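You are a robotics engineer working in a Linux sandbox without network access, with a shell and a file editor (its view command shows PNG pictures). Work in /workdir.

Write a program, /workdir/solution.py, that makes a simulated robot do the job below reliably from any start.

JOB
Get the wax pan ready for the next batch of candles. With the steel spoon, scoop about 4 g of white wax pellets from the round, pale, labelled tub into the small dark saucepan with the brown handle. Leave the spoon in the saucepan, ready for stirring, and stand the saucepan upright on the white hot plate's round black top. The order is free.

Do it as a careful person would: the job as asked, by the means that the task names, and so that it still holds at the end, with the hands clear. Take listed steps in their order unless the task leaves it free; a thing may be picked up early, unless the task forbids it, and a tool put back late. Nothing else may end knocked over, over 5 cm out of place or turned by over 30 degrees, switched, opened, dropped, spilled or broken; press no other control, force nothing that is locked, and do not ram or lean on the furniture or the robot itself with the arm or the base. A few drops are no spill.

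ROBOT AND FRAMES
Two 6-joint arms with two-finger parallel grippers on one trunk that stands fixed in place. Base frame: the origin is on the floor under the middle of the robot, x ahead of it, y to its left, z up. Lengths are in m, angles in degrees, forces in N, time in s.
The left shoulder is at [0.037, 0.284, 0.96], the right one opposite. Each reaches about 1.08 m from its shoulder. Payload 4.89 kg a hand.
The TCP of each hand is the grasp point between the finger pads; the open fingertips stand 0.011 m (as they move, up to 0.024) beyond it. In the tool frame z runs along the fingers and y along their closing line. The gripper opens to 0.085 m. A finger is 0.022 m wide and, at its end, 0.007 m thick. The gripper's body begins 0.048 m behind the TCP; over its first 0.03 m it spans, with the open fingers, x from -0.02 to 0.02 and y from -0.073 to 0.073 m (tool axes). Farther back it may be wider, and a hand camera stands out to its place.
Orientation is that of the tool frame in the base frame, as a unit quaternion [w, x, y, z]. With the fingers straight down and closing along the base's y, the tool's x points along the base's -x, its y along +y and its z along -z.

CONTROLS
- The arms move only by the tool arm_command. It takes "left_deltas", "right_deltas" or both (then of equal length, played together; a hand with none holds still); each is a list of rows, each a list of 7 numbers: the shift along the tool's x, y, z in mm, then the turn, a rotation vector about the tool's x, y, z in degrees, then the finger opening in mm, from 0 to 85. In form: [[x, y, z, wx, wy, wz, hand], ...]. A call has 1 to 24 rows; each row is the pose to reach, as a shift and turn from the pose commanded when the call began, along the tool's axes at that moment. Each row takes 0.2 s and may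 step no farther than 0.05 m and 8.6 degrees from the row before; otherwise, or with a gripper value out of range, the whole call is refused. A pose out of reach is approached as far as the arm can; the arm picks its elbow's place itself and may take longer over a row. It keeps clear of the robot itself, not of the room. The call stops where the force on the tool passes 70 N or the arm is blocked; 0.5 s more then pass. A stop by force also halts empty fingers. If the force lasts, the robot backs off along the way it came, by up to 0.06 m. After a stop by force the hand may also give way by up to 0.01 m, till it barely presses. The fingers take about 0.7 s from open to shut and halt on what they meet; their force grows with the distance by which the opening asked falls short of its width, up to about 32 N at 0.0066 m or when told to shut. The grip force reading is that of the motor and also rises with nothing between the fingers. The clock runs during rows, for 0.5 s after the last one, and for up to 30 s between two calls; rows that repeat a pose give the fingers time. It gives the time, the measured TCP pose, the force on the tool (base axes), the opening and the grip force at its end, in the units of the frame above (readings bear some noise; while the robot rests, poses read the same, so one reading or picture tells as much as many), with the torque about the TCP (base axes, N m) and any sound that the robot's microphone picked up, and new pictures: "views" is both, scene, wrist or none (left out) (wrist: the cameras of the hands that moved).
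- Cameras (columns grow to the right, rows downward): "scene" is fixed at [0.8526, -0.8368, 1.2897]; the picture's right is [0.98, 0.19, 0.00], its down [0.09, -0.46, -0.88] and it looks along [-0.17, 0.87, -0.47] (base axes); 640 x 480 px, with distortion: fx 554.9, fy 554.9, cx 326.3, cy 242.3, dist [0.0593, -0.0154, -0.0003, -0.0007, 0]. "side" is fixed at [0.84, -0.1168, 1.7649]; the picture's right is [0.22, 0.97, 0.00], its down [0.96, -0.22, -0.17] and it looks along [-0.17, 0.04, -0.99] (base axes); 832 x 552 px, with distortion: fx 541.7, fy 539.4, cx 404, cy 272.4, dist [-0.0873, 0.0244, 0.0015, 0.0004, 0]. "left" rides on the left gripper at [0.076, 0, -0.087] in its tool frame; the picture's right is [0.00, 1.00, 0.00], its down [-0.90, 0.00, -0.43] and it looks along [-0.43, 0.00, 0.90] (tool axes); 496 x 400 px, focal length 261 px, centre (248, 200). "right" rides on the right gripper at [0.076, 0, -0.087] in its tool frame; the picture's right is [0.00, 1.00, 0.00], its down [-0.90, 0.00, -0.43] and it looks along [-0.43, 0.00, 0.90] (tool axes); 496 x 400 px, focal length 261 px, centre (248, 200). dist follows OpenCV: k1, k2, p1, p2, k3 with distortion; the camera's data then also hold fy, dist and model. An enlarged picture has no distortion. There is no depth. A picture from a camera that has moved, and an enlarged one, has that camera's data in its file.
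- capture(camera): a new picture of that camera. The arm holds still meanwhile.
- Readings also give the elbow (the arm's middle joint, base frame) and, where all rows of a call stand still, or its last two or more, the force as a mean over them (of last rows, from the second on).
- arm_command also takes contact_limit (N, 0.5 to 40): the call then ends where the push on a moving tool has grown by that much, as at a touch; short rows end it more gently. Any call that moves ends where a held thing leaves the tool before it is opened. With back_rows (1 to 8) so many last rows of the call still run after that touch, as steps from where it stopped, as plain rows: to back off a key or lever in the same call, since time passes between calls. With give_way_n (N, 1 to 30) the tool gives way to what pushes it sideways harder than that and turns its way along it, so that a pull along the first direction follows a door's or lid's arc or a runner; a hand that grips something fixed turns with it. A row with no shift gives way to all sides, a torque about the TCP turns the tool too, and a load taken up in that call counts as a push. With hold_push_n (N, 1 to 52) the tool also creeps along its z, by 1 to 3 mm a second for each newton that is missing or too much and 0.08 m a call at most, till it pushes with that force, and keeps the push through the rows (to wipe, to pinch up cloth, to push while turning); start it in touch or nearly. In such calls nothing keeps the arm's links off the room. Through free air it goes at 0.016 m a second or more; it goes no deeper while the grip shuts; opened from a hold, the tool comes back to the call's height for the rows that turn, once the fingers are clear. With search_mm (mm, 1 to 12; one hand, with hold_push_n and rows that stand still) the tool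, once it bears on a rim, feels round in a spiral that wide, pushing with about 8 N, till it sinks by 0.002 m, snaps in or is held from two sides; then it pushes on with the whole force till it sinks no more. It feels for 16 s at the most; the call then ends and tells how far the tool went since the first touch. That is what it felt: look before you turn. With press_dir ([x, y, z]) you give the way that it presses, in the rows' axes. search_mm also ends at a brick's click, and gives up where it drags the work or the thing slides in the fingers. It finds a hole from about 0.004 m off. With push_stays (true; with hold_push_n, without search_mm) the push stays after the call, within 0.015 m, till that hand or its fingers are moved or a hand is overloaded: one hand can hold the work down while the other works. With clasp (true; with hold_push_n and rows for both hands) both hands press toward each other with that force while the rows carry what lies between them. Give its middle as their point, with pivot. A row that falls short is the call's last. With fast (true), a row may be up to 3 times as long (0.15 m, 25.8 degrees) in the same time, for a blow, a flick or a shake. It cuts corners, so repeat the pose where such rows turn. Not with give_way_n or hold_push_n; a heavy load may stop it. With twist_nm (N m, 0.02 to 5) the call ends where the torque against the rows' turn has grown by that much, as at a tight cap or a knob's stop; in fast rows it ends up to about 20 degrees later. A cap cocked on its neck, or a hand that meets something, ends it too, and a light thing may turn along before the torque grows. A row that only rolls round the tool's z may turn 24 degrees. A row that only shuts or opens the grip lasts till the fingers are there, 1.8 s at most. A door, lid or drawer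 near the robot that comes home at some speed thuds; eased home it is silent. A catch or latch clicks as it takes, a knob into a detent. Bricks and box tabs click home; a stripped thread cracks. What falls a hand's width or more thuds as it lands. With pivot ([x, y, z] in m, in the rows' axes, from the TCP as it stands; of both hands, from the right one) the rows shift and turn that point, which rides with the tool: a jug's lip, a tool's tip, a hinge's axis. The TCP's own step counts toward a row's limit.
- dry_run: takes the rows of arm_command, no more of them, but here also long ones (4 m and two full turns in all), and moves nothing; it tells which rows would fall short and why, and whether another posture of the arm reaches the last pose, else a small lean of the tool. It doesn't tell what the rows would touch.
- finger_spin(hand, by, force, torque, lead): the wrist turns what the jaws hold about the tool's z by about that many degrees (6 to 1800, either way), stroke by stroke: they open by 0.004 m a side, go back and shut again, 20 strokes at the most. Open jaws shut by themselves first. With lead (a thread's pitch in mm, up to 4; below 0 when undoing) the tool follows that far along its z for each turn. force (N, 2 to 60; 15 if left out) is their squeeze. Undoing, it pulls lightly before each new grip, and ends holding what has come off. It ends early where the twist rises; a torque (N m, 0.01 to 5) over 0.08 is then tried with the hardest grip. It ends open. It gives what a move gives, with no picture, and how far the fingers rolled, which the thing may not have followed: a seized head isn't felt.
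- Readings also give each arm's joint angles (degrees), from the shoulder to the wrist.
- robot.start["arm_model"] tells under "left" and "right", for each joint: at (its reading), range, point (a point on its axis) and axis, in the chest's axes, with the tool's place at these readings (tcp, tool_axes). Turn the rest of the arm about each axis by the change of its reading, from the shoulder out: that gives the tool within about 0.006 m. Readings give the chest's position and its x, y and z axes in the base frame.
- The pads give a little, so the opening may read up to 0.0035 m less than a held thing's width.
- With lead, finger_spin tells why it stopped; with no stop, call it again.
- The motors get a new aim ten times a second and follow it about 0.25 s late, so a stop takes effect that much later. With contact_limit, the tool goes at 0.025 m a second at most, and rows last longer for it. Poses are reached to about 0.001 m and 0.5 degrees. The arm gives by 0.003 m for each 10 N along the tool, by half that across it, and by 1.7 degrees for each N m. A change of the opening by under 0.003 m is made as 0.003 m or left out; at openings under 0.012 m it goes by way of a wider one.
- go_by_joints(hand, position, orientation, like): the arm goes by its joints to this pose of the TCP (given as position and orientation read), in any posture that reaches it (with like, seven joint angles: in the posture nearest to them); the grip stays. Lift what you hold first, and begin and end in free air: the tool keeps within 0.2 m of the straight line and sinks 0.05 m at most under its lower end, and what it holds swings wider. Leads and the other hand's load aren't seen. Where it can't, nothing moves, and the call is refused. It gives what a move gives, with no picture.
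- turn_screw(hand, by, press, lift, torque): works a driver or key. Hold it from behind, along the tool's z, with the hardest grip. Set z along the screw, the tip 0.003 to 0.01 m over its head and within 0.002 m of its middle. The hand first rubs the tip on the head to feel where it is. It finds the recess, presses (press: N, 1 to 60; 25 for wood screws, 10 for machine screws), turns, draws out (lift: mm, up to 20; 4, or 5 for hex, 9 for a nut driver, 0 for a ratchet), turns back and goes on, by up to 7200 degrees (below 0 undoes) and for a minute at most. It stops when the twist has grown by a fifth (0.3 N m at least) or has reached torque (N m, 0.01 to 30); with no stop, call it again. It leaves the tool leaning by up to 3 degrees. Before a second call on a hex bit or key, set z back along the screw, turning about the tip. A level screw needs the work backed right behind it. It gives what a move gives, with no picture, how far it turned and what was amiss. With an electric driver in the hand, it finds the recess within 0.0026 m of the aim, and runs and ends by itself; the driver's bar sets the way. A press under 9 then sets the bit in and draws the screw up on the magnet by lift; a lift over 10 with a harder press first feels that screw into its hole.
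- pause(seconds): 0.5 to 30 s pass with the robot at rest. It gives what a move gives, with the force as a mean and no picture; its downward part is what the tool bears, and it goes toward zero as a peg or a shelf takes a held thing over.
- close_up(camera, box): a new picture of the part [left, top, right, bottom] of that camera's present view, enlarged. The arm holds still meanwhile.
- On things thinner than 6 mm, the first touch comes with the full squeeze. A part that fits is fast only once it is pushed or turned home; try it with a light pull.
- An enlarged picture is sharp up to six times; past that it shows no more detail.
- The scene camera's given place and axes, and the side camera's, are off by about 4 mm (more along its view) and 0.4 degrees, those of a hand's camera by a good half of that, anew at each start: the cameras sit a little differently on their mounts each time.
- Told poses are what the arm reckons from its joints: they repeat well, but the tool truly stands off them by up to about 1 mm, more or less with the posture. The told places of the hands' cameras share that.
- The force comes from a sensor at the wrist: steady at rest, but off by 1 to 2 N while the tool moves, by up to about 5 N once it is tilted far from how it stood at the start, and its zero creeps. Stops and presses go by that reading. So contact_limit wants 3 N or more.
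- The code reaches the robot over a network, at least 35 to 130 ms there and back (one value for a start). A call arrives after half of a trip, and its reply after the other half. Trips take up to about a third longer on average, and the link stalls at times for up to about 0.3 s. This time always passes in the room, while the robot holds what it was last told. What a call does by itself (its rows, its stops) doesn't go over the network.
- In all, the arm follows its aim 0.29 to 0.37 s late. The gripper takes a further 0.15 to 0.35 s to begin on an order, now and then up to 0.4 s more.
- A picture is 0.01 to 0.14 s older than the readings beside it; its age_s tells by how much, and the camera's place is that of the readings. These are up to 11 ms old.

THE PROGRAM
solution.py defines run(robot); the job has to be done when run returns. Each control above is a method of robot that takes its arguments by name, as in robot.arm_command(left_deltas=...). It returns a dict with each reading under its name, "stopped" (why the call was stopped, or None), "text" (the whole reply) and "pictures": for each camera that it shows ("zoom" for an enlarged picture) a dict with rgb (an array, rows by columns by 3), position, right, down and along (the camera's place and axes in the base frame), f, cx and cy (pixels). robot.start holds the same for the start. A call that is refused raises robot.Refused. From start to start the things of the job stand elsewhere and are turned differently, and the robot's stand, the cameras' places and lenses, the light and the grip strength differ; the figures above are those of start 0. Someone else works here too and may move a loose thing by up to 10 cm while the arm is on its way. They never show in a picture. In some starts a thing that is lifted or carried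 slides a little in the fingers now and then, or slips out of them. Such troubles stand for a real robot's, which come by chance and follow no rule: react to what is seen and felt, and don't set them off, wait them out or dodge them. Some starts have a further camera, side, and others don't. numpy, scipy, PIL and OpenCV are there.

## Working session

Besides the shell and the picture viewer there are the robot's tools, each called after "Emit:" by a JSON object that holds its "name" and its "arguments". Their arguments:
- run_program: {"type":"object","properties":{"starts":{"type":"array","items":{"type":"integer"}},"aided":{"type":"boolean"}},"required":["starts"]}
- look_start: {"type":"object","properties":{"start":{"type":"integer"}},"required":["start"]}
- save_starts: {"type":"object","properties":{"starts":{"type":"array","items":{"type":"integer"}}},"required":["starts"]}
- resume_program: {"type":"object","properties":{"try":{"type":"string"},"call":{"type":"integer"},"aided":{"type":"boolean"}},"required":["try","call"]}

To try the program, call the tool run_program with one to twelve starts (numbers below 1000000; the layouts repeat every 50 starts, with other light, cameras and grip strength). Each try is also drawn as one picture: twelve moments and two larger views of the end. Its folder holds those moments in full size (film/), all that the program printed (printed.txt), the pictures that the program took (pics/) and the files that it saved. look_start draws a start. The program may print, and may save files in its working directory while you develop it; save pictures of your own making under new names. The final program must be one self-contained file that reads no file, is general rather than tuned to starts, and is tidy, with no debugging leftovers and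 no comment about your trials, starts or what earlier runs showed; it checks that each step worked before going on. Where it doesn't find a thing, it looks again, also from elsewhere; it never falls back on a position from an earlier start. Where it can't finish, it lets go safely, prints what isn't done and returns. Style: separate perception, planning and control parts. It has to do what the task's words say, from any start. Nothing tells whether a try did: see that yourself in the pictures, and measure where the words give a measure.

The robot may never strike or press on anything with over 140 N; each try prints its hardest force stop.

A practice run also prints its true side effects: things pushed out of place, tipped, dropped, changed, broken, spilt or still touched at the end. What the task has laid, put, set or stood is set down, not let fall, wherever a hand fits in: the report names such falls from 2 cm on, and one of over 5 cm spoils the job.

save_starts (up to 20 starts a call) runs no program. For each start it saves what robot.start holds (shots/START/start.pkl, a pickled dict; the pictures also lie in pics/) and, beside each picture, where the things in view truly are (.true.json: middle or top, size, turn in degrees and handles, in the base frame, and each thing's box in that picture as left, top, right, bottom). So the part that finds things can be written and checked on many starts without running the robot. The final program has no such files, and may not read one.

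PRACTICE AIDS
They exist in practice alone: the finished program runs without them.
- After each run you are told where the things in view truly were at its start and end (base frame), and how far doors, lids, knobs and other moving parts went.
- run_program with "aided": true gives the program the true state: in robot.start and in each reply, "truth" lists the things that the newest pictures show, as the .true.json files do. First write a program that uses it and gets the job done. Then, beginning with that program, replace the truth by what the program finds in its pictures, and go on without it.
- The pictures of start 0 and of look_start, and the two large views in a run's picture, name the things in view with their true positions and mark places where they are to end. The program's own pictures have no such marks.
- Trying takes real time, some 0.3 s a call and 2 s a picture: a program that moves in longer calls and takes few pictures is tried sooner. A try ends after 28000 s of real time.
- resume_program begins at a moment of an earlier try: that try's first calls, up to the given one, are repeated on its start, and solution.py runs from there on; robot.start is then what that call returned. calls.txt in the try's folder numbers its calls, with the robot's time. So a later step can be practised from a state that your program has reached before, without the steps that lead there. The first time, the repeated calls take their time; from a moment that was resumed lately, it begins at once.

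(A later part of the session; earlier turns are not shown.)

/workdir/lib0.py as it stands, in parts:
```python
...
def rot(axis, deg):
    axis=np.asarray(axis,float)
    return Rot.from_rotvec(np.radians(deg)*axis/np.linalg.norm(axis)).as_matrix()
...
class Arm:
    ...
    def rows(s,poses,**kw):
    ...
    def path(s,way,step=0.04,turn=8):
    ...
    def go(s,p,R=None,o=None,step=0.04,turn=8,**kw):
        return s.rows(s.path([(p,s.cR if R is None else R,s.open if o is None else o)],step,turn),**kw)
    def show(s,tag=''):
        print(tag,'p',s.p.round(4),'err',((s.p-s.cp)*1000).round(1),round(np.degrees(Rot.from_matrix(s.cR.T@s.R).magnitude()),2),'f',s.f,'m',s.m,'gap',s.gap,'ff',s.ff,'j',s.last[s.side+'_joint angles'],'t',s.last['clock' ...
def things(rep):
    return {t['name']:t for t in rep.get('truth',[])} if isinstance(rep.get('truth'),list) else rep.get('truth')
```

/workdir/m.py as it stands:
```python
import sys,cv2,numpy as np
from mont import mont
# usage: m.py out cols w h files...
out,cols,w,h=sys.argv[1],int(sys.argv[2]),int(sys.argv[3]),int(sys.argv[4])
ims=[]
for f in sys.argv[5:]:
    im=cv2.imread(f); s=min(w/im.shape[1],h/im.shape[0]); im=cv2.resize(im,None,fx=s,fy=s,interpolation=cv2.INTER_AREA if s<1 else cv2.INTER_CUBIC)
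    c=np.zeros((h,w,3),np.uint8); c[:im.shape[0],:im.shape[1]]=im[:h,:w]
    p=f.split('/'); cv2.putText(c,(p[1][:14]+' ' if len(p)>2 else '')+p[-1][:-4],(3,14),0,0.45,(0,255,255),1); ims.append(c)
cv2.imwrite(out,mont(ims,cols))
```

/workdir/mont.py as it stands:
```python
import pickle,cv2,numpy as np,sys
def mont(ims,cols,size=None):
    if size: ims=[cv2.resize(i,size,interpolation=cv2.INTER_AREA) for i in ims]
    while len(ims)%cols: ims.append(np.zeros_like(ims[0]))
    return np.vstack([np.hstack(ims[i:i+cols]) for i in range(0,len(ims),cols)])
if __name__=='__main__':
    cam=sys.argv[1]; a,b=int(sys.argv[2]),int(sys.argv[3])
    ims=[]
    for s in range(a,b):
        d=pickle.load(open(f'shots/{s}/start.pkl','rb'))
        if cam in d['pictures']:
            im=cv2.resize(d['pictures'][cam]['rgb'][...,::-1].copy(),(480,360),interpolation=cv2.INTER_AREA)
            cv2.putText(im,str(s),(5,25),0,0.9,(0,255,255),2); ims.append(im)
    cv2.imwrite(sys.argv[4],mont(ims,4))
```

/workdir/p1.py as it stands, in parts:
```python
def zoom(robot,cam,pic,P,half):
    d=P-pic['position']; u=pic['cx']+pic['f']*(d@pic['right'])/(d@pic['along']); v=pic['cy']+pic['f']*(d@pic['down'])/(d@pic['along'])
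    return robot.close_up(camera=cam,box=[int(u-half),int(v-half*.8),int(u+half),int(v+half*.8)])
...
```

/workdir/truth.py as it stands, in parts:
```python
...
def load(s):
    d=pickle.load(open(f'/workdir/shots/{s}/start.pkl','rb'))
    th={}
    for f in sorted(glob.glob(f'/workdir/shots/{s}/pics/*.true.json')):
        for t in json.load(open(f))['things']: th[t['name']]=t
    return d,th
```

Emit:
{"name": "run_program", "arguments": {"starts": [0], "aided": true}}

```text
start 0: the program crashed; ended at 16 s after 13 calls; force stops 0; side effects: none; picture: runs/004_start0/film.png
truly, at the start (base frame, m): steel spoon middle [0.9, -0.194, 0.769], turned -91.0 degrees; wax pellet tub middle [0.752, -0.339, 0.798], turned -12.0 degrees; wax pan middle [0.714, -0.006, 0.793], turned 83.0 degrees; hot plate ring top [0.973, -0.039, 0.826], turned -91.0 degrees
truly, at the end (base frame, m): steel spoon middle [0.9, -0.194, 0.769], turned -91.0 degrees; wax pellet tub middle [0.752, -0.339, 0.798], turned -12.0 degrees; wax pan middle [0.714, -0.006, 0.793], turned 83.0 degrees; hot plate ring top [0.973, -0.039, 0.826], turned -91.0 degrees; wax-filled foil mould middle [0.982, -0.241, 0.767], turned 92.0 degrees; foil mould middle [1.02, -0.223, 0.767], turned 127.0 degrees; foil mould middle [1.041, -0.27, 0.767], turned -71.0 degrees; foil mould middle [1.036, -0.177, 0.767], turned 144.0 degrees; hot plate knob middle [0.885, -0.066, 0.792], turned to 0.0 degrees (shut 0.0, open 240.0); foil mould middle [1.074, -0.245, 0.767], turned -88.0 degrees; foil mould middle [1.068, -0.204, 0.767], turned -136.0 degrees; foil mould middle [1.085, -0.285, 0.767], turned 54.0 degrees; foil mould middle [0.979, -0.428, 0.767], turned 57.0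 degrees; foil mould middle [1.056, -0.379, 0.767], turned -120.0 degrees; hot plate middle [0.968, -0.038, 0.794], turned -89.0 degrees; foil mould middle [1.095, -0.363, 0.767], turned 136.0 degrees
truly, parts that move: hot plate knob turns from 0 (shut) to 240 (open) degrees: 0 at the start, 0 to 0 on the way, 0 at the end
 p [ 0.55   -0.1956  0.9509] err [ 0.  -0.6  0.9] 0.26 f [1.3 2.1 0.1] m [-0.25  0.11 -0.18] gap 0.0852 ff 0.1 j [14.4, 8.0, 0.0, 133.7, 180.8, 99.3, 11.4] t 1.7
 p [ 0.5597 -0.1949  0.7998] err [-0.3  0.1 -0.2] 0.27 f [1.4 2.6 0.7] m [-0.21  0.14 -0.32] gap 0.0852 ff 0.0 j [16.6, 53.0, 0.0, 134.3, 248.1, 104.7, 8.2] t 3.2
[ 0.4464 -0.1947  0.7738]
 p [ 0.9    -0.1942  0.9293] err [ 0.  -0.2 -0.7] 0.34 f [-0.4  0.1 -0.3] m [-0.02 -0.05  0.  ] gap 0.0852 ff 0.1 j [6.2, 60.0, 0.0, 30.1, 89.9, 90.2, 96.2] t 15.0
 p [ 0.8991 -0.2535  0.9001] err [-0.9  0.5  0.1] 0.11 f [-0.2  0.7  0. ] m [-0.1   0.    0.01] gap 0.0852 ff 0.1 j [2.2, 57.1, 0.0, 40.0, 97.0, 90.1, 92.2] t 16.1
Traceback (most recent call last):
  File "solution.py", line 106, in run
    zoom(robot,'right',pic,sp,140)
    ~~~~^^^^^^^^^^^^^^^^^^^^^^^^^^
  File "solution.py", line 89, in zoom
    return robot.close_up(camera=cam,box=[int(u-half),int(v-half*.8),int(u+half),int(v+half*.8)])
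           ~~~~~~~~~~~~~~^^^^^^^^^^^^^^^^^^^^^^^^^^^^^^^^^^^^^^^^^^^^^^^^^^^^^^^^^^^^^^^^^^^^^^^^
Refused: -12 is not a number from 0 to 400
```

```bash
cd /workdir; ls runs/004_start0/pics | tr '\n' ' '; python3 m.py tmp/m.png 2 900 720 runs/004_start0/pics/*zoom.png
```

```text
000_left.json 000_left.png 000_right.json 000_right.png 000_scene.json 000_scene.png 000_side.json 000_side.png 002_right.json 002_right.png 003_zoom.json 003_zoom.png 004_zoom.json 004_zoom.png 005_right.json 005_right.png 007_zoom.json 007_zoom.png 008_right.json 008_right.png 009_zoom.json 009_zoom.png 013_right.json 013_right.png 014_right.json 014_right.png 
```

View /workdir/tmp/m.png

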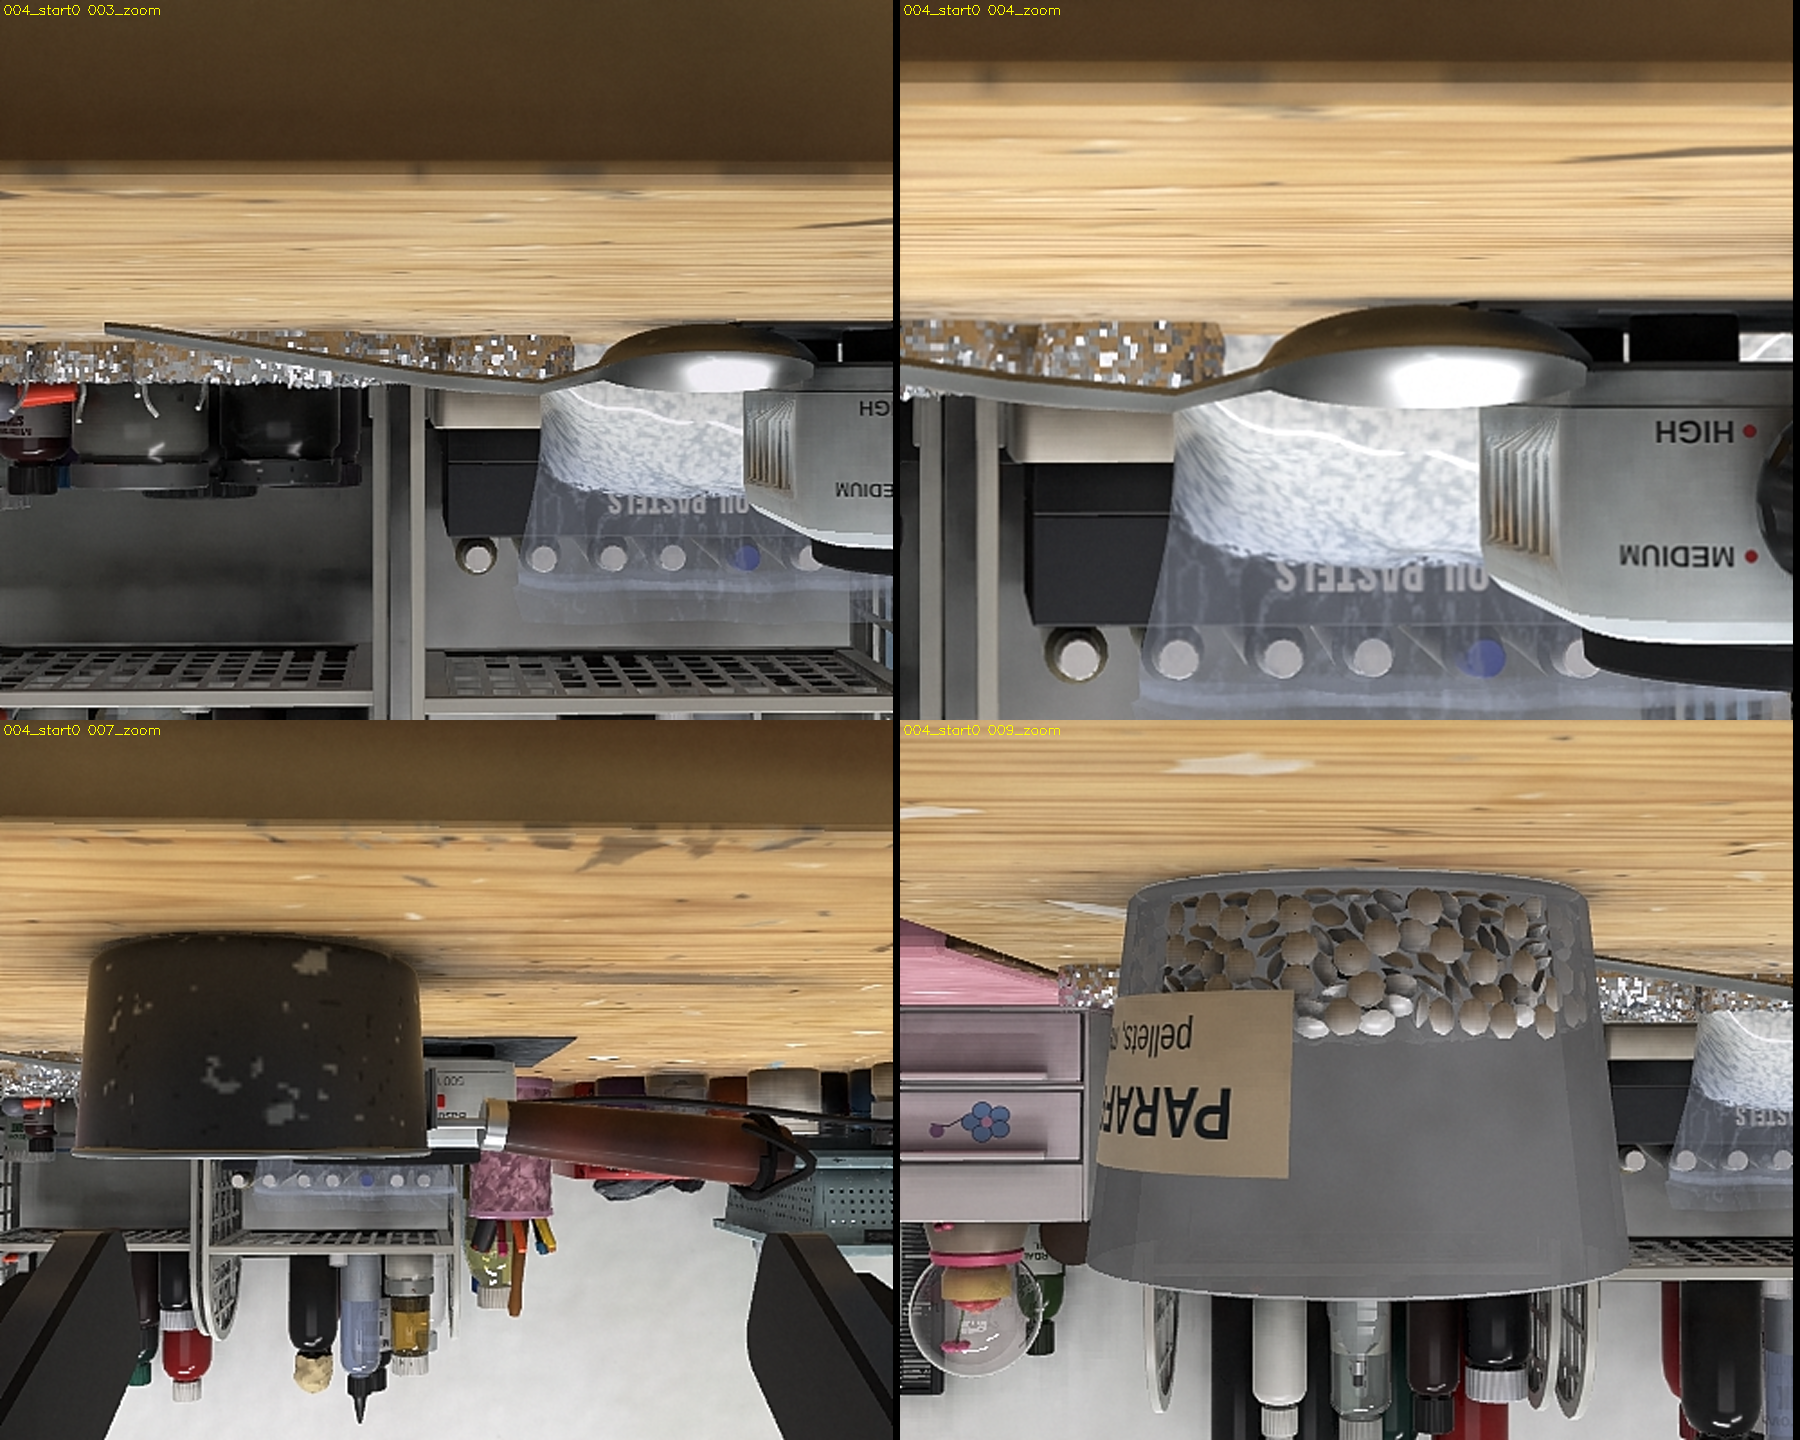

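```bash
cd /workdir; cat > geo.py <<'E'
import json,cv2,numpy as np
def loadpic(f):
    c=json.load(open(f[:-4]+'.json')); c={k:(np.array(v) if isinstance(v,list) else v) for k,v in c.items()}
    c['rgb']=cv2.imread(f)[...,::-1].copy(); return c
def proj(c,P):
    d=np.asarray(P,float)-c['position']; z=d@c['along']; x=d@c['right']/z; y=d@c['down']/z
    if 'dist' in c:
        k1,k2,p1,p2,k3=c['dist']; r2=x*x+y*y; g=1+k1*r2+k2*r2**2+k3*r2**3
        x,y=x*g+2*p1*x*y+p2*(r2+2*x*x),y*g+p1*(r2+2*y*y)+2*p2*x*y
    return np.stack([c['cx']+c['f']*x,c['cy']+c.get('fy',c['f'])*y],-1)
def ortho(c,o,ex,ey,w,h,res):
    u=(np.arange(int(w/res))+.5)*res-w/2; v=(np.arange(int(h/res))+.5)*res-h/2
    P=np.asarray(o)+u[None,:,None]*np.asarray(ex)+v[:,None,None]*np.asarray(ey)
    m=proj(c,P).astype(np.float32)-0.5
    return cv2.remap(c['rgb'],m[...,0],m[...,1],cv2.INTER_CUBIC)[...,::-1].copy()
def grid(im,res,step=0.01):
    h,w=im.shape[:2]; n=step/res
    for i in range(-40,41):
        x=int(w/2+i*n); y=int(h/2+i*n)
        for j in range(-40,41):
            cv2.circle(im,(x,int(h/2+j*n)),1,(0,0,255),-1)
        cv2.putText(im,str(int(round(i*step*1000))),(x-8,10),0,0.35,(255,0,0),1); cv2.putText(im,str(int(round(i*step*1000))),(0,y+3),0,0.35,(255,0,0),1)
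    return im
E
python3 - <<'E'
from geo import *
res=0.000125
a=ortho(loadpic('runs/004_start0/pics/003_zoom.png'),[0.9,-0.194,0.76],[0,1,0],[0,0,-1],0.2,0.06,res)
b=ortho(loadpic('runs/003_start0/pics/004_zoom.png'),[0.9,-0.194,0.77],[0,1,0],[1,0,0],0.2,0.07,res)
c=ortho(loadpic('runs/004_start0/pics/014_right.png'),[0.9,-0.194,0.77],[0,1,0],[1,0,0],0.2,0.07,res)
d=ortho(loadpic('runs/004_start0/pics/007_zoom.png'),[0.711,-0.023,0.80],[0.122,0.993,0],[0,0,-1],0.2*1.5,0.1,res*1.5)
cv2.imwrite('tmp/m.png',np.vstack([grid(a,res),grid(b,res),grid(c,res),grid(d,res*1.5)[:,:1600]]))
E
```

```text
(no output)
```

View /workdir/tmp/m.png

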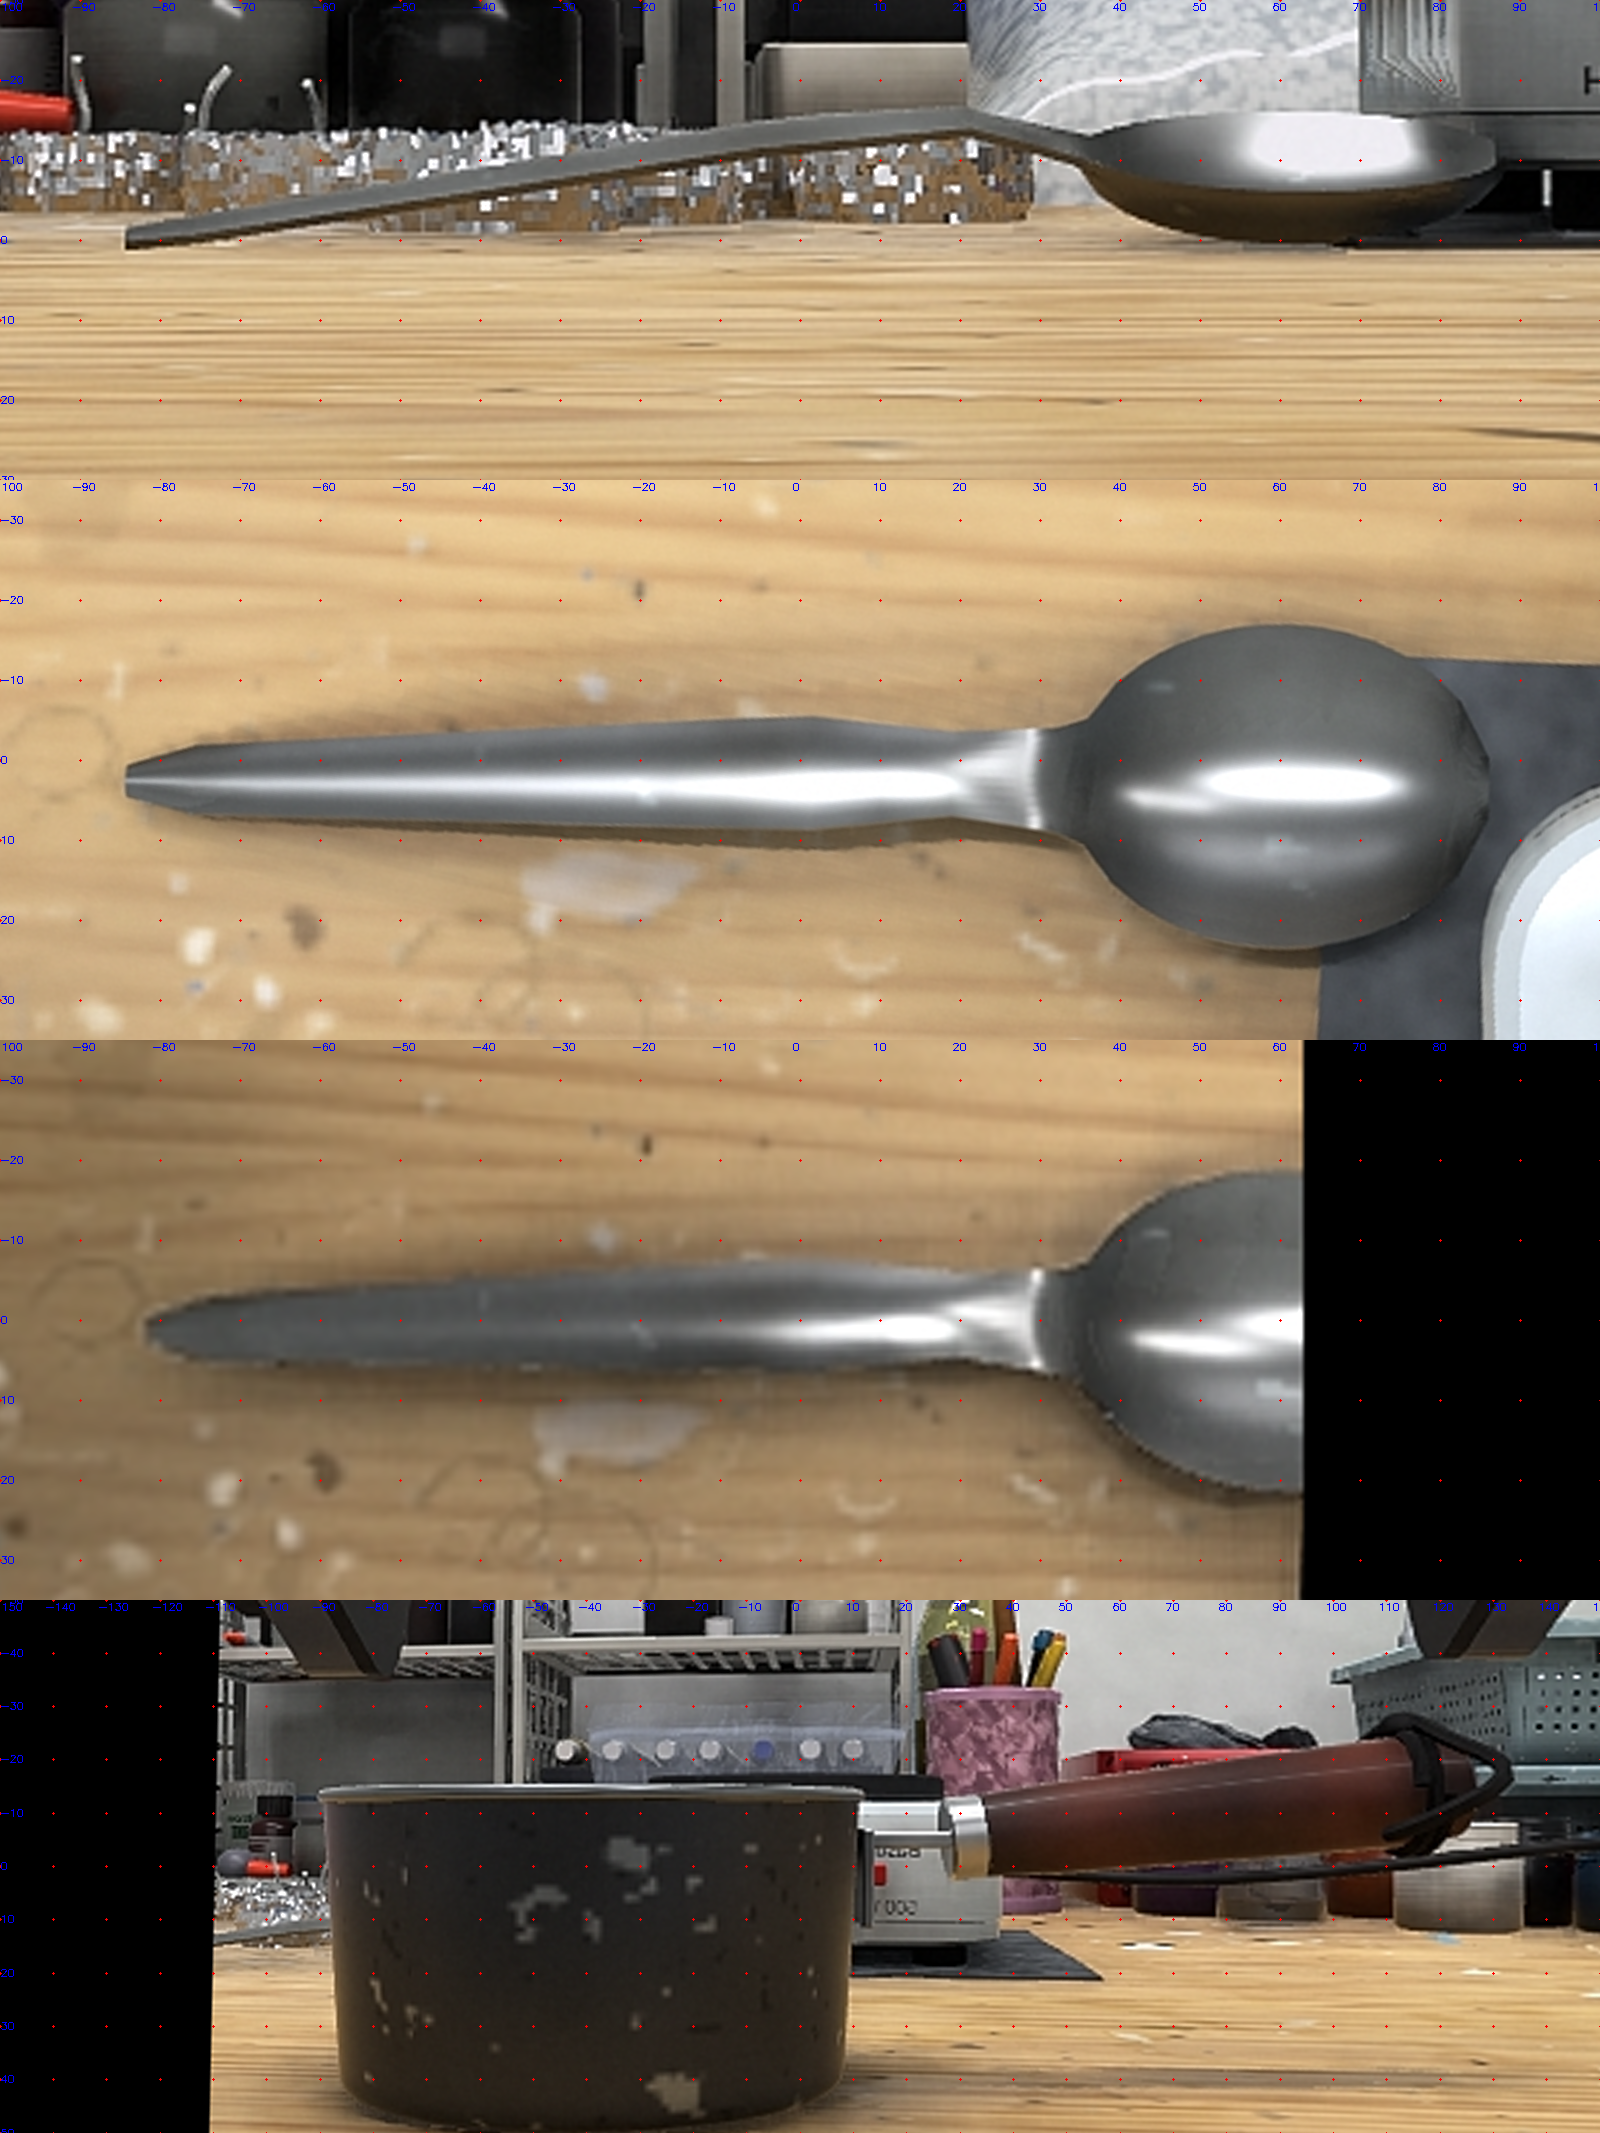

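```bash
cd /workdir; cat > aid.py <<'E'

TABLE=0.76
def zoom(robot,cam,pic,P,half):
    d=P-pic['position']; u=pic['cx']+pic['f']*(d@pic['right'])/(d@pic['along']); v=pic['cy']+pic['f']*(d@pic['down'])/(d@pic['along'])
    H,W=pic['rgb'].shape[:2]; hv=half*H/W
    u=np.clip(u,half,W-half); v=np.clip(v,hv,H-hv)
    return robot.close_up(camera=cam,box=[int(u-half),int(v-hv),int(u+half),int(v+hv)])
def frame(yaw,pitch=0,roll=0): return rot([0,0,1],yaw)@rot([0,1,0],pitch)@rot([1,0,0],roll)
LEAN=32
# tool in the spoon frame (origin bowl centre, x to the tip, z bowl normal)
G_R=rot([0,1,0],-LEAN)@np.diag([1.,-1.,-1.])
def spoon_grip(s=-0.098,depth=0.0065):
    zc=-0.0032+(s+0.098)*0.14
    corner=np.array([s-0.005,0,zc-depth])
    return corner+G_R@np.array([0.011,0,-0.0235])
G_P=spoon_grip()
TIP=np.array([0.0255,0,0])
def tool_for(P,S,ref=np.zeros(3)):
    return np.asarray(P)+S@(G_P-ref),S@G_R
def pick_spoon(robot,R,T):
    sp=T['steel spoon']; yaw=sp['yaw']+180
    S=frame(yaw,0,-13.5); B=np.r_[np.array(sp['centre'][:2])+0.060*S[:2,0],TABLE+0.0115]
    p,M=tool_for(B,S)
    R.go(p+[0,0,0.10],M,30,views='wrist'); R.show('above')
    R.go(p+[0,0,0.02],M,26); R.show('near')
    R.go(p+[0,0,-0.004],M,26,step=0.002,contact_limit=3.5); R.show('touch'); print('plan',p)
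    pz=R.p.copy(); pz[:2]=p[:2]
    R.go(pz+[0,0,0.0010],M,26,views='wrist'); R.show('backed')
    R.rows([(R.cp,R.cR,0)]*3,views='wrist'); R.show('shut')
    R.go(R.cp+[0,0,0.02],step=0.01); R.show('lift')
    r=R.go(R.cp+[-0.02,0,0.10],views='both'); R.show('lift')
    return r
E
cat > p1.py <<'E'
def run(robot):
    T=things(robot.start)
    R=Arm(robot,'right'); L=Arm(robot,'left')
    tub=np.array(T['wax pellet tub']['centre']); pan=np.array(T['wax pan']['centre'])
    pan[:2]-=0.0575*frame(T['wax pan']['yaw'])[:2,0]
    pick_spoon(robot,R,T)
    yaw=60; d=frame(yaw)[:,0]
    def at(c,r,z,pitch): return (*tool_for(np.r_[c[:2]+r*d[:2],z],frame(yaw,pitch),TIP),0)
    r=R.rows(R.path([at(tub,0.02,0.88,0)]),views='wrist'); R.show('over tub')
    pic=r['pictures']['right']
    B=lambda: R.p-R.R@G_R.T@G_P
    zoom(robot,'right',pic,B(),70)
    R.rows(R.path([at(tub,-0.005,0.85,60),at(tub,-0.005,0.80,60)]),views='both'); R.show('in')
    R.rows(R.path([at(tub,0.005,0.772,58),at(tub,0.038,0.773,43)],step=0.006,turn=4),views='both'); R.show('deep'); print(R.last['truth'])
    R.rows(R.path([at(tub,0.041,0.79,33),at(tub,0.042,0.81,23),at(tub,0.042,0.845,5),at(tub,0.03,0.87,0)],step=0.006,turn=4),views='both'); R.show('out'); print(R.last['truth']); print(R.last['text'])
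    zoom(robot,'right',R.last['pictures']['right'],B(),70)
    zoom(robot,'scene',robot.start['pictures']['scene'],B(),60)
    R.rows(R.path([at(pan,0.03,0.87,0),at(pan,0.03,0.83,0)],step=0.015),views='wrist'); R.show('pan')
    zoom(robot,'right',R.last['pictures']['right'],B(),70)
    R.rows(R.path([at(pan,0.015,0.815,30)],step=0.01,turn=4),views='wrist'); R.show('pan')
    R.rows(R.path([at(pan,0.005,0.815,65)],step=0.01,turn=4),views='wrist'); R.show('pan')
    R.rows(R.path([at(pan,0.005,0.87,20)]),views='both'); print(R.last['truth'])
    zoom(robot,'side',robot.start['pictures']['side'],pan,50)
    zoom(robot,'scene',robot.start['pictures']['scene'],pan,50)
E
cat lib0.py kin.py aid.py p1.py > solution.py
```

```text
(no output)
```

Emit:
{"name": "run_program", "arguments": {"starts": [0], "aided": true}}

```text
start 0: the program ran to its end; ended at 37 s after 21 calls; force stops 0; side effects: spoon is still touched; picture: runs/005_start0/film.png
truly, at the start (base frame, m): steel spoon middle [0.9, -0.194, 0.769], turned -91.0 degrees; wax pellet tub middle [0.752, -0.339, 0.798], turned -12.0 degrees; wax pan middle [0.714, -0.006, 0.793], turned 83.0 degrees; hot plate ring top [0.973, -0.039, 0.826], turned -91.0 degrees
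truly, at the end (base frame, m): steel spoon middle [0.667, -0.13, 0.894], turned -119.0 degrees; wax pellet tub middle [0.758, -0.328, 0.798], turned -11.0 degrees; wax pan middle [0.714, -0.006, 0.793], turned 83.0 degrees; hot plate ring top [0.973, -0.039, 0.826], turned -91.0 degrees; hot plate knob middle [0.885, -0.066, 0.792], turned to -0.0 degrees (shut 0.0, open 240.0); hot plate middle [0.968, -0.038, 0.794], turned -89.0 degrees; wax-filled foil mould middle [0.982, -0.241, 0.767], turned 92.0 degrees; square felt mat middle [0.977, -0.036, 0.761], its own corners [[0.886, 0.059, 0.761], [0.884, -0.128, 0.761], [1.066, -0.131, 0.761], [1.069, 0.056, 0.761]], 100% lying open; foil mould middle [1.02, -0.223, 0.767], turned 127.0 degrees; foil mould middle [1.036, -0.177, 0.767], turned 144.0 degrees; foil mould middle [1.041, -0.27, 0.767], turned -71.0 degrees
truly, parts that move: hot plate knob turns from 0 (shut) to 240 (open) degrees: 0 at the start, 0 to 0 on the way, -0 at the end
right joints allow a turn about the tool's z of: [80.0, -270.0]
chest position: [-0.0002, -0.0001, 0.9601]
chest axes: [[1.0, 0.0, 0.0], [0.0, 1.0, 0.0], [0.0, 0.0, 1.0]]
pan p [ 0.6554 -0.1514  0.8451] err [-0.8 -0.3 -1. ] 0.63 f [-0.4  0.9 -0.1] m [-0.13 -0.05 -0.02] gap 0.0103 ff 31.7 j [2.4, 29.1, 0.0, 113.9, 161.6, 63.2, 126.3] t 30.0
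pan p [ 0.6603 -0.1426  0.8935] err [-1.2 -0.8 -1.2] 0.38 f [-0.2  0.7 -1.5] m [-0.1   0.   -0.03] gap 0.0103 ff 31.4 j [12.5, 28.5, 0.0, 92.3, 122.4, 88.5, 132.3] t 32.4
pan p [ 0.6874 -0.0943  0.941 ] err [-1.6  0.  -0.1] 0.37 f [-0.5  0.  -0.3] m [-0.02 -0.05 -0.04] gap 0.0103 ff 32.3 j [23.0, 51.0, 0.0, 44.5, 68.2, 109.3, 147.4] t 34.9
[{'name': 'steel spoon', 'centre': [0.667, -0.13, 0.894], 'size': [0.172, 0.041, 0.017], 'yaw': -119.0, 'tilt': 18, 'foot_top_z': [0.859, 0.928]}, {'name': 'wax pellet tub', 'centre': [0.758, -0.328, 0.798], 'size': [0.112, 0.109, 0.075], 'yaw': -11.0, 'tilt': 0, 'foot_top_z': [0.76, 0.835]}, {'name': 'wax pan', 'centre': [0.714, -0.006, 0.793], 'size': [0.213, 0.098, 0.066], 'yaw': 83.0, 'tilt': 0, 'foot_top_z': [0.76, 0.826], 'handles': [[0.72, 0.05, 0.811]]}, {'name': 'hot plate ring', 'top': [0.973, -0.039, 0.826], 'size': [0.11, 0.11], 'yaw': -91.0}, {'name': 'hot plate knob', 'centre': [0.885, -0.066, 0.792], 'handles': [[0.883, -0.066, 0.792]], 'moves': 'turns', 'axis': [1.0, 0.02, 0.0], 'pivot': [0.897, -0.066, 0.792], 'now': -0.0, 'shut_open': [0.0, 240.0]}, {'name': 'hot plate', 'centre': [0.968, -0.038, 0.794], 'size': [0.141, 0.149, 0.064], 'yaw': -89.0, 'tilt': 0, 'foot_top_z': [0.762, 0.825]}, {'name': 'wax-filled foil mould', 'centre': [0.982, -0.241, 0.767], 'size': [0.039, 0.039, 0.014], 'yaw': 92.0, 'tilt': 0, 'foot_top_z': [0.76, 0.774]}, {'name': 'square felt mat', 'centre': [0.977, -0.036, 0.761], 'corners': [[1.066, -0.131, 0.761], [1.069, 0.056, 0.761], [0.886, 0.059, 0.761], [0.884, -0.128, 0.761]], 'top_z': 0.762, 'own_corners': [[0.886, 0.059, 0.761], [0.884, -0.128, 0.761], [1.066, -0.131, 0.761], [1.069, 0.056, 0.761]], 'lies_open': 1.0}, {'name': 'foil mould', 'centre': [1.02, -0.223, 0.767], 'size': [0.039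, 0.039, 0.014], 'yaw': 127.0, 'tilt': 0, 'foot_top_z': [0.76, 0.774]}, {'name': 'foil mould', 'centre': [1.036, -0.177, 0.767], 'size': [0.039, 0.039, 0.014], 'yaw': 144.0, 'tilt': 0, 'foot_top_z': [0.76, 0.774]}, {'name': 'foil mould', 'centre': [1.041, -0.27, 0.767], 'size': [0.039, 0.039, 0.014], 'yaw': -71.0, 'tilt': 0, 'foot_top_z': [0.76, 0.774]}]
```

```bash
cd /workdir; grep -v "^left_\|^right\|^chest" runs/005_start0/printed.txt | cut -c1-210 | head -24; ls runs/005_start0/pics/*.png | xargs -n1 basename | tr '\n' ' '; python3 m.py tmp/m.png 4 480 387 $(ls runs/005_start0/pics/*{right,zoom}.png | sort | tail -n +3)
```

```text
above p [ 0.8951 -0.2398  0.8866] err [-0.3  0.3 -0.5] 0.37 f [-1.2  0.6 -0.6] m [ 0.03 -0.18 -0.07] gap 0.0305 ff 0.1 j [-6.0, 49.5, 0.0, 65.7, 125.3, 57.0, 83.8] t 3.1
near p [ 0.8953 -0.2403  0.8072] err [-0.1 -0.2  0.1] 0.17 f [-0.9  0.2 -0.4] m [ 0.04 -0.12 -0.04] gap 0.0264 ff 0.1 j [-6.0, 55.1, 0.0, 68.0, 133.5, 57.0, 84.4] t 4.9
stopped: stopped in row 13 (right hand): the force on the tool changed by as much as was asked; the commanded pose now lies on the row's line, as far along as the tool got
touch p [ 0.8954 -0.2404  0.7892] err [0. 0. 0.] 0.0 f [-0.5  0.3  0.8] m [ 0.01 -0.05  0.02] gap 0.0264 ff 0.0 j [-6.0, 56.6, 0.0, 68.1, 135.0, 57.0, 84.4] t 8.0
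plan [ 0.89544686 -0.24005212  0.78711455]
backed p [ 0.8951 -0.2396  0.7904] err [-0.3  0.5  0.2] 0.53 f [-1.1  0.7 -0.5] m [-0.02 -0.14 -0.08] gap 0.0264 ff 0.0 j [-6.0, 56.5, 0.0, 68.3, 135.4, 56.8, 83.9] t 8.9
shut p [ 0.8951 -0.2396  0.7904] err [-0.3  0.5  0.2] 0.53 f [-1.   0.6 -0.4] m [-0.01 -0.13 -0.07] gap 0.0103 ff 32.6 j [-6.0, 56.5, 0.0, 68.3, 135.4, 56.8, 83.9] t 10.7
lift p [ 0.895  -0.2396  0.8101] err [-0.4  0.5 -0.1] 0.4 f [-0.8  1.  -0.6] m [-0.07 -0.09 -0.07] gap 0.0103 ff 31.8 j [-6.0, 54.9, 0.0, 68.2, 133.6, 56.9, 83.9] t 12.0
lift p [ 0.8743 -0.2398  0.9096] err [-1.1  0.3 -0.6] 0.4 f [-0.7  0.6 -1.1] m [ 0.05 -0.1  -0.04] gap 0.0103 ff 32.0 j [-6.2, 45.2, 0.0, 70.3, 125.9, 56.8, 83.7] t 13.3
over tub p [ 0.6963 -0.4366  0.8953] err [ 0.1 -0.9 -0.8] 0.26 f [-0.3  0.8 -0.6] m [-0.06 -0.05 -0.03] gap 0.0103 ff 31.9 j [-25.8, 23.8, 0.0, 106.3, 132.5, 57.9, 94.7] t 15.6
in p [ 0.7234 -0.3879  0.9215] err [-0.1  0.4 -0.5] 0.38 f [-0.2  0.   0.2] m [ 0.03 -0.03 -0.03] gap 0.0103 ff 32.0 j [-0.3, 36.9, 0.0, 74.0, 96.5, 114.1, 122.7] t 18.3
deep p [ 0.7281 -0.3804  0.8734] err [-0.2 -0.4 -1.1] 0.26 f [-0.5  0.  -0.6] m [-0.05 -0.02 -0.02] gap 0.0103 ff 31.7 j [-4.6, 34.4, 0.0, 85.0, 114.9, 99.8, 115.8] t 21.1
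[{'name': 'steel spoon', 'centre': [0.738, -0.364, 0.827], 'size': [0.172, 0.041, 0.017], 'yaw': -119.0, 'tilt': 40, 'foot_top_z': [0.764, 0.89]}, {'name': 'wax pellet tub', 'centre': [0.758, -0.328, 0.798], 's
out p [ 0.7014 -0.4273  0.8851] err [ 0.2 -0.3 -1. ] 0.63 f [-0.5  0.8 -0.9] m [-0.04 -0.06 -0.04] gap 0.0103 ff 31.9 j [-24.8, 25.2, 0.0, 106.4, 134.8, 57.9, 95.6] t 24.8
[{'name': 'steel spoon', 'centre': [0.724, -0.387, 0.864], 'size': [0.172, 0.041, 0.017], 'yaw': -118.0, 'tilt': 2, 'foot_top_z': [0.852, 0.877]}, {'name': 'wax pellet tub', 'centre': [0.758, -0.328, 0.798], 's
clock: 24.8
pan p [ 0.6554 -0.1514  0.8451] err [-0.8 -0.3 -1. ] 0.63 f [-0.4  0.9 -0.1] m [-0.13 -0.05 -0.02] gap 0.0103 ff 31.7 j [2.4, 29.1, 0.0, 113.9, 161.6, 63.2, 126.3] t 30.0
pan p [ 0.6603 -0.1426  0.8935] err [-1.2 -0.8 -1.2] 0.38 f [-0.2  0.7 -1.5] m [-0.1   0.   -0.03] gap 0.0103 ff 31.4 j [12.5, 28.5, 0.0, 92.3, 122.4, 88.5, 132.3] t 32.4
pan p [ 0.6874 -0.0943  0.941 ] err [-1.6  0.  -0.1] 0.37 f [-0.5  0.  -0.3] m [-0.02 -0.05 -0.04] gap 0.0103 ff 32.3 j [23.0, 51.0, 0.0, 44.5, 68.2, 109.3, 147.4] t 34.9
[{'name': 'steel spoon', 'centre': [0.667, -0.13, 0.894], 'size': [0.172, 0.041, 0.017], 'yaw': -119.0, 'tilt': 18, 'foot_top_z': [0.859, 0.928]}, {'name': 'wax pellet tub', 'centre': [0.758, -0.328, 0.798], 's
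000_left.png 000_right.png 000_scene.png 000_side.png 001_right.png 005_right.png 006_right.png 008_right.png 008_scene.png 009_right.png 010_zoom.png 011_right.png 011_scene.png 012_right.png 012_scene.png 013_right.png 013_scene.png 014_zoom.png 015_zoom.png 016_right.png 018_zoom.png 019_right.png 020_right.png 021_right.png 021_scene.png 022_zoom.png 023_zoom.png 
```

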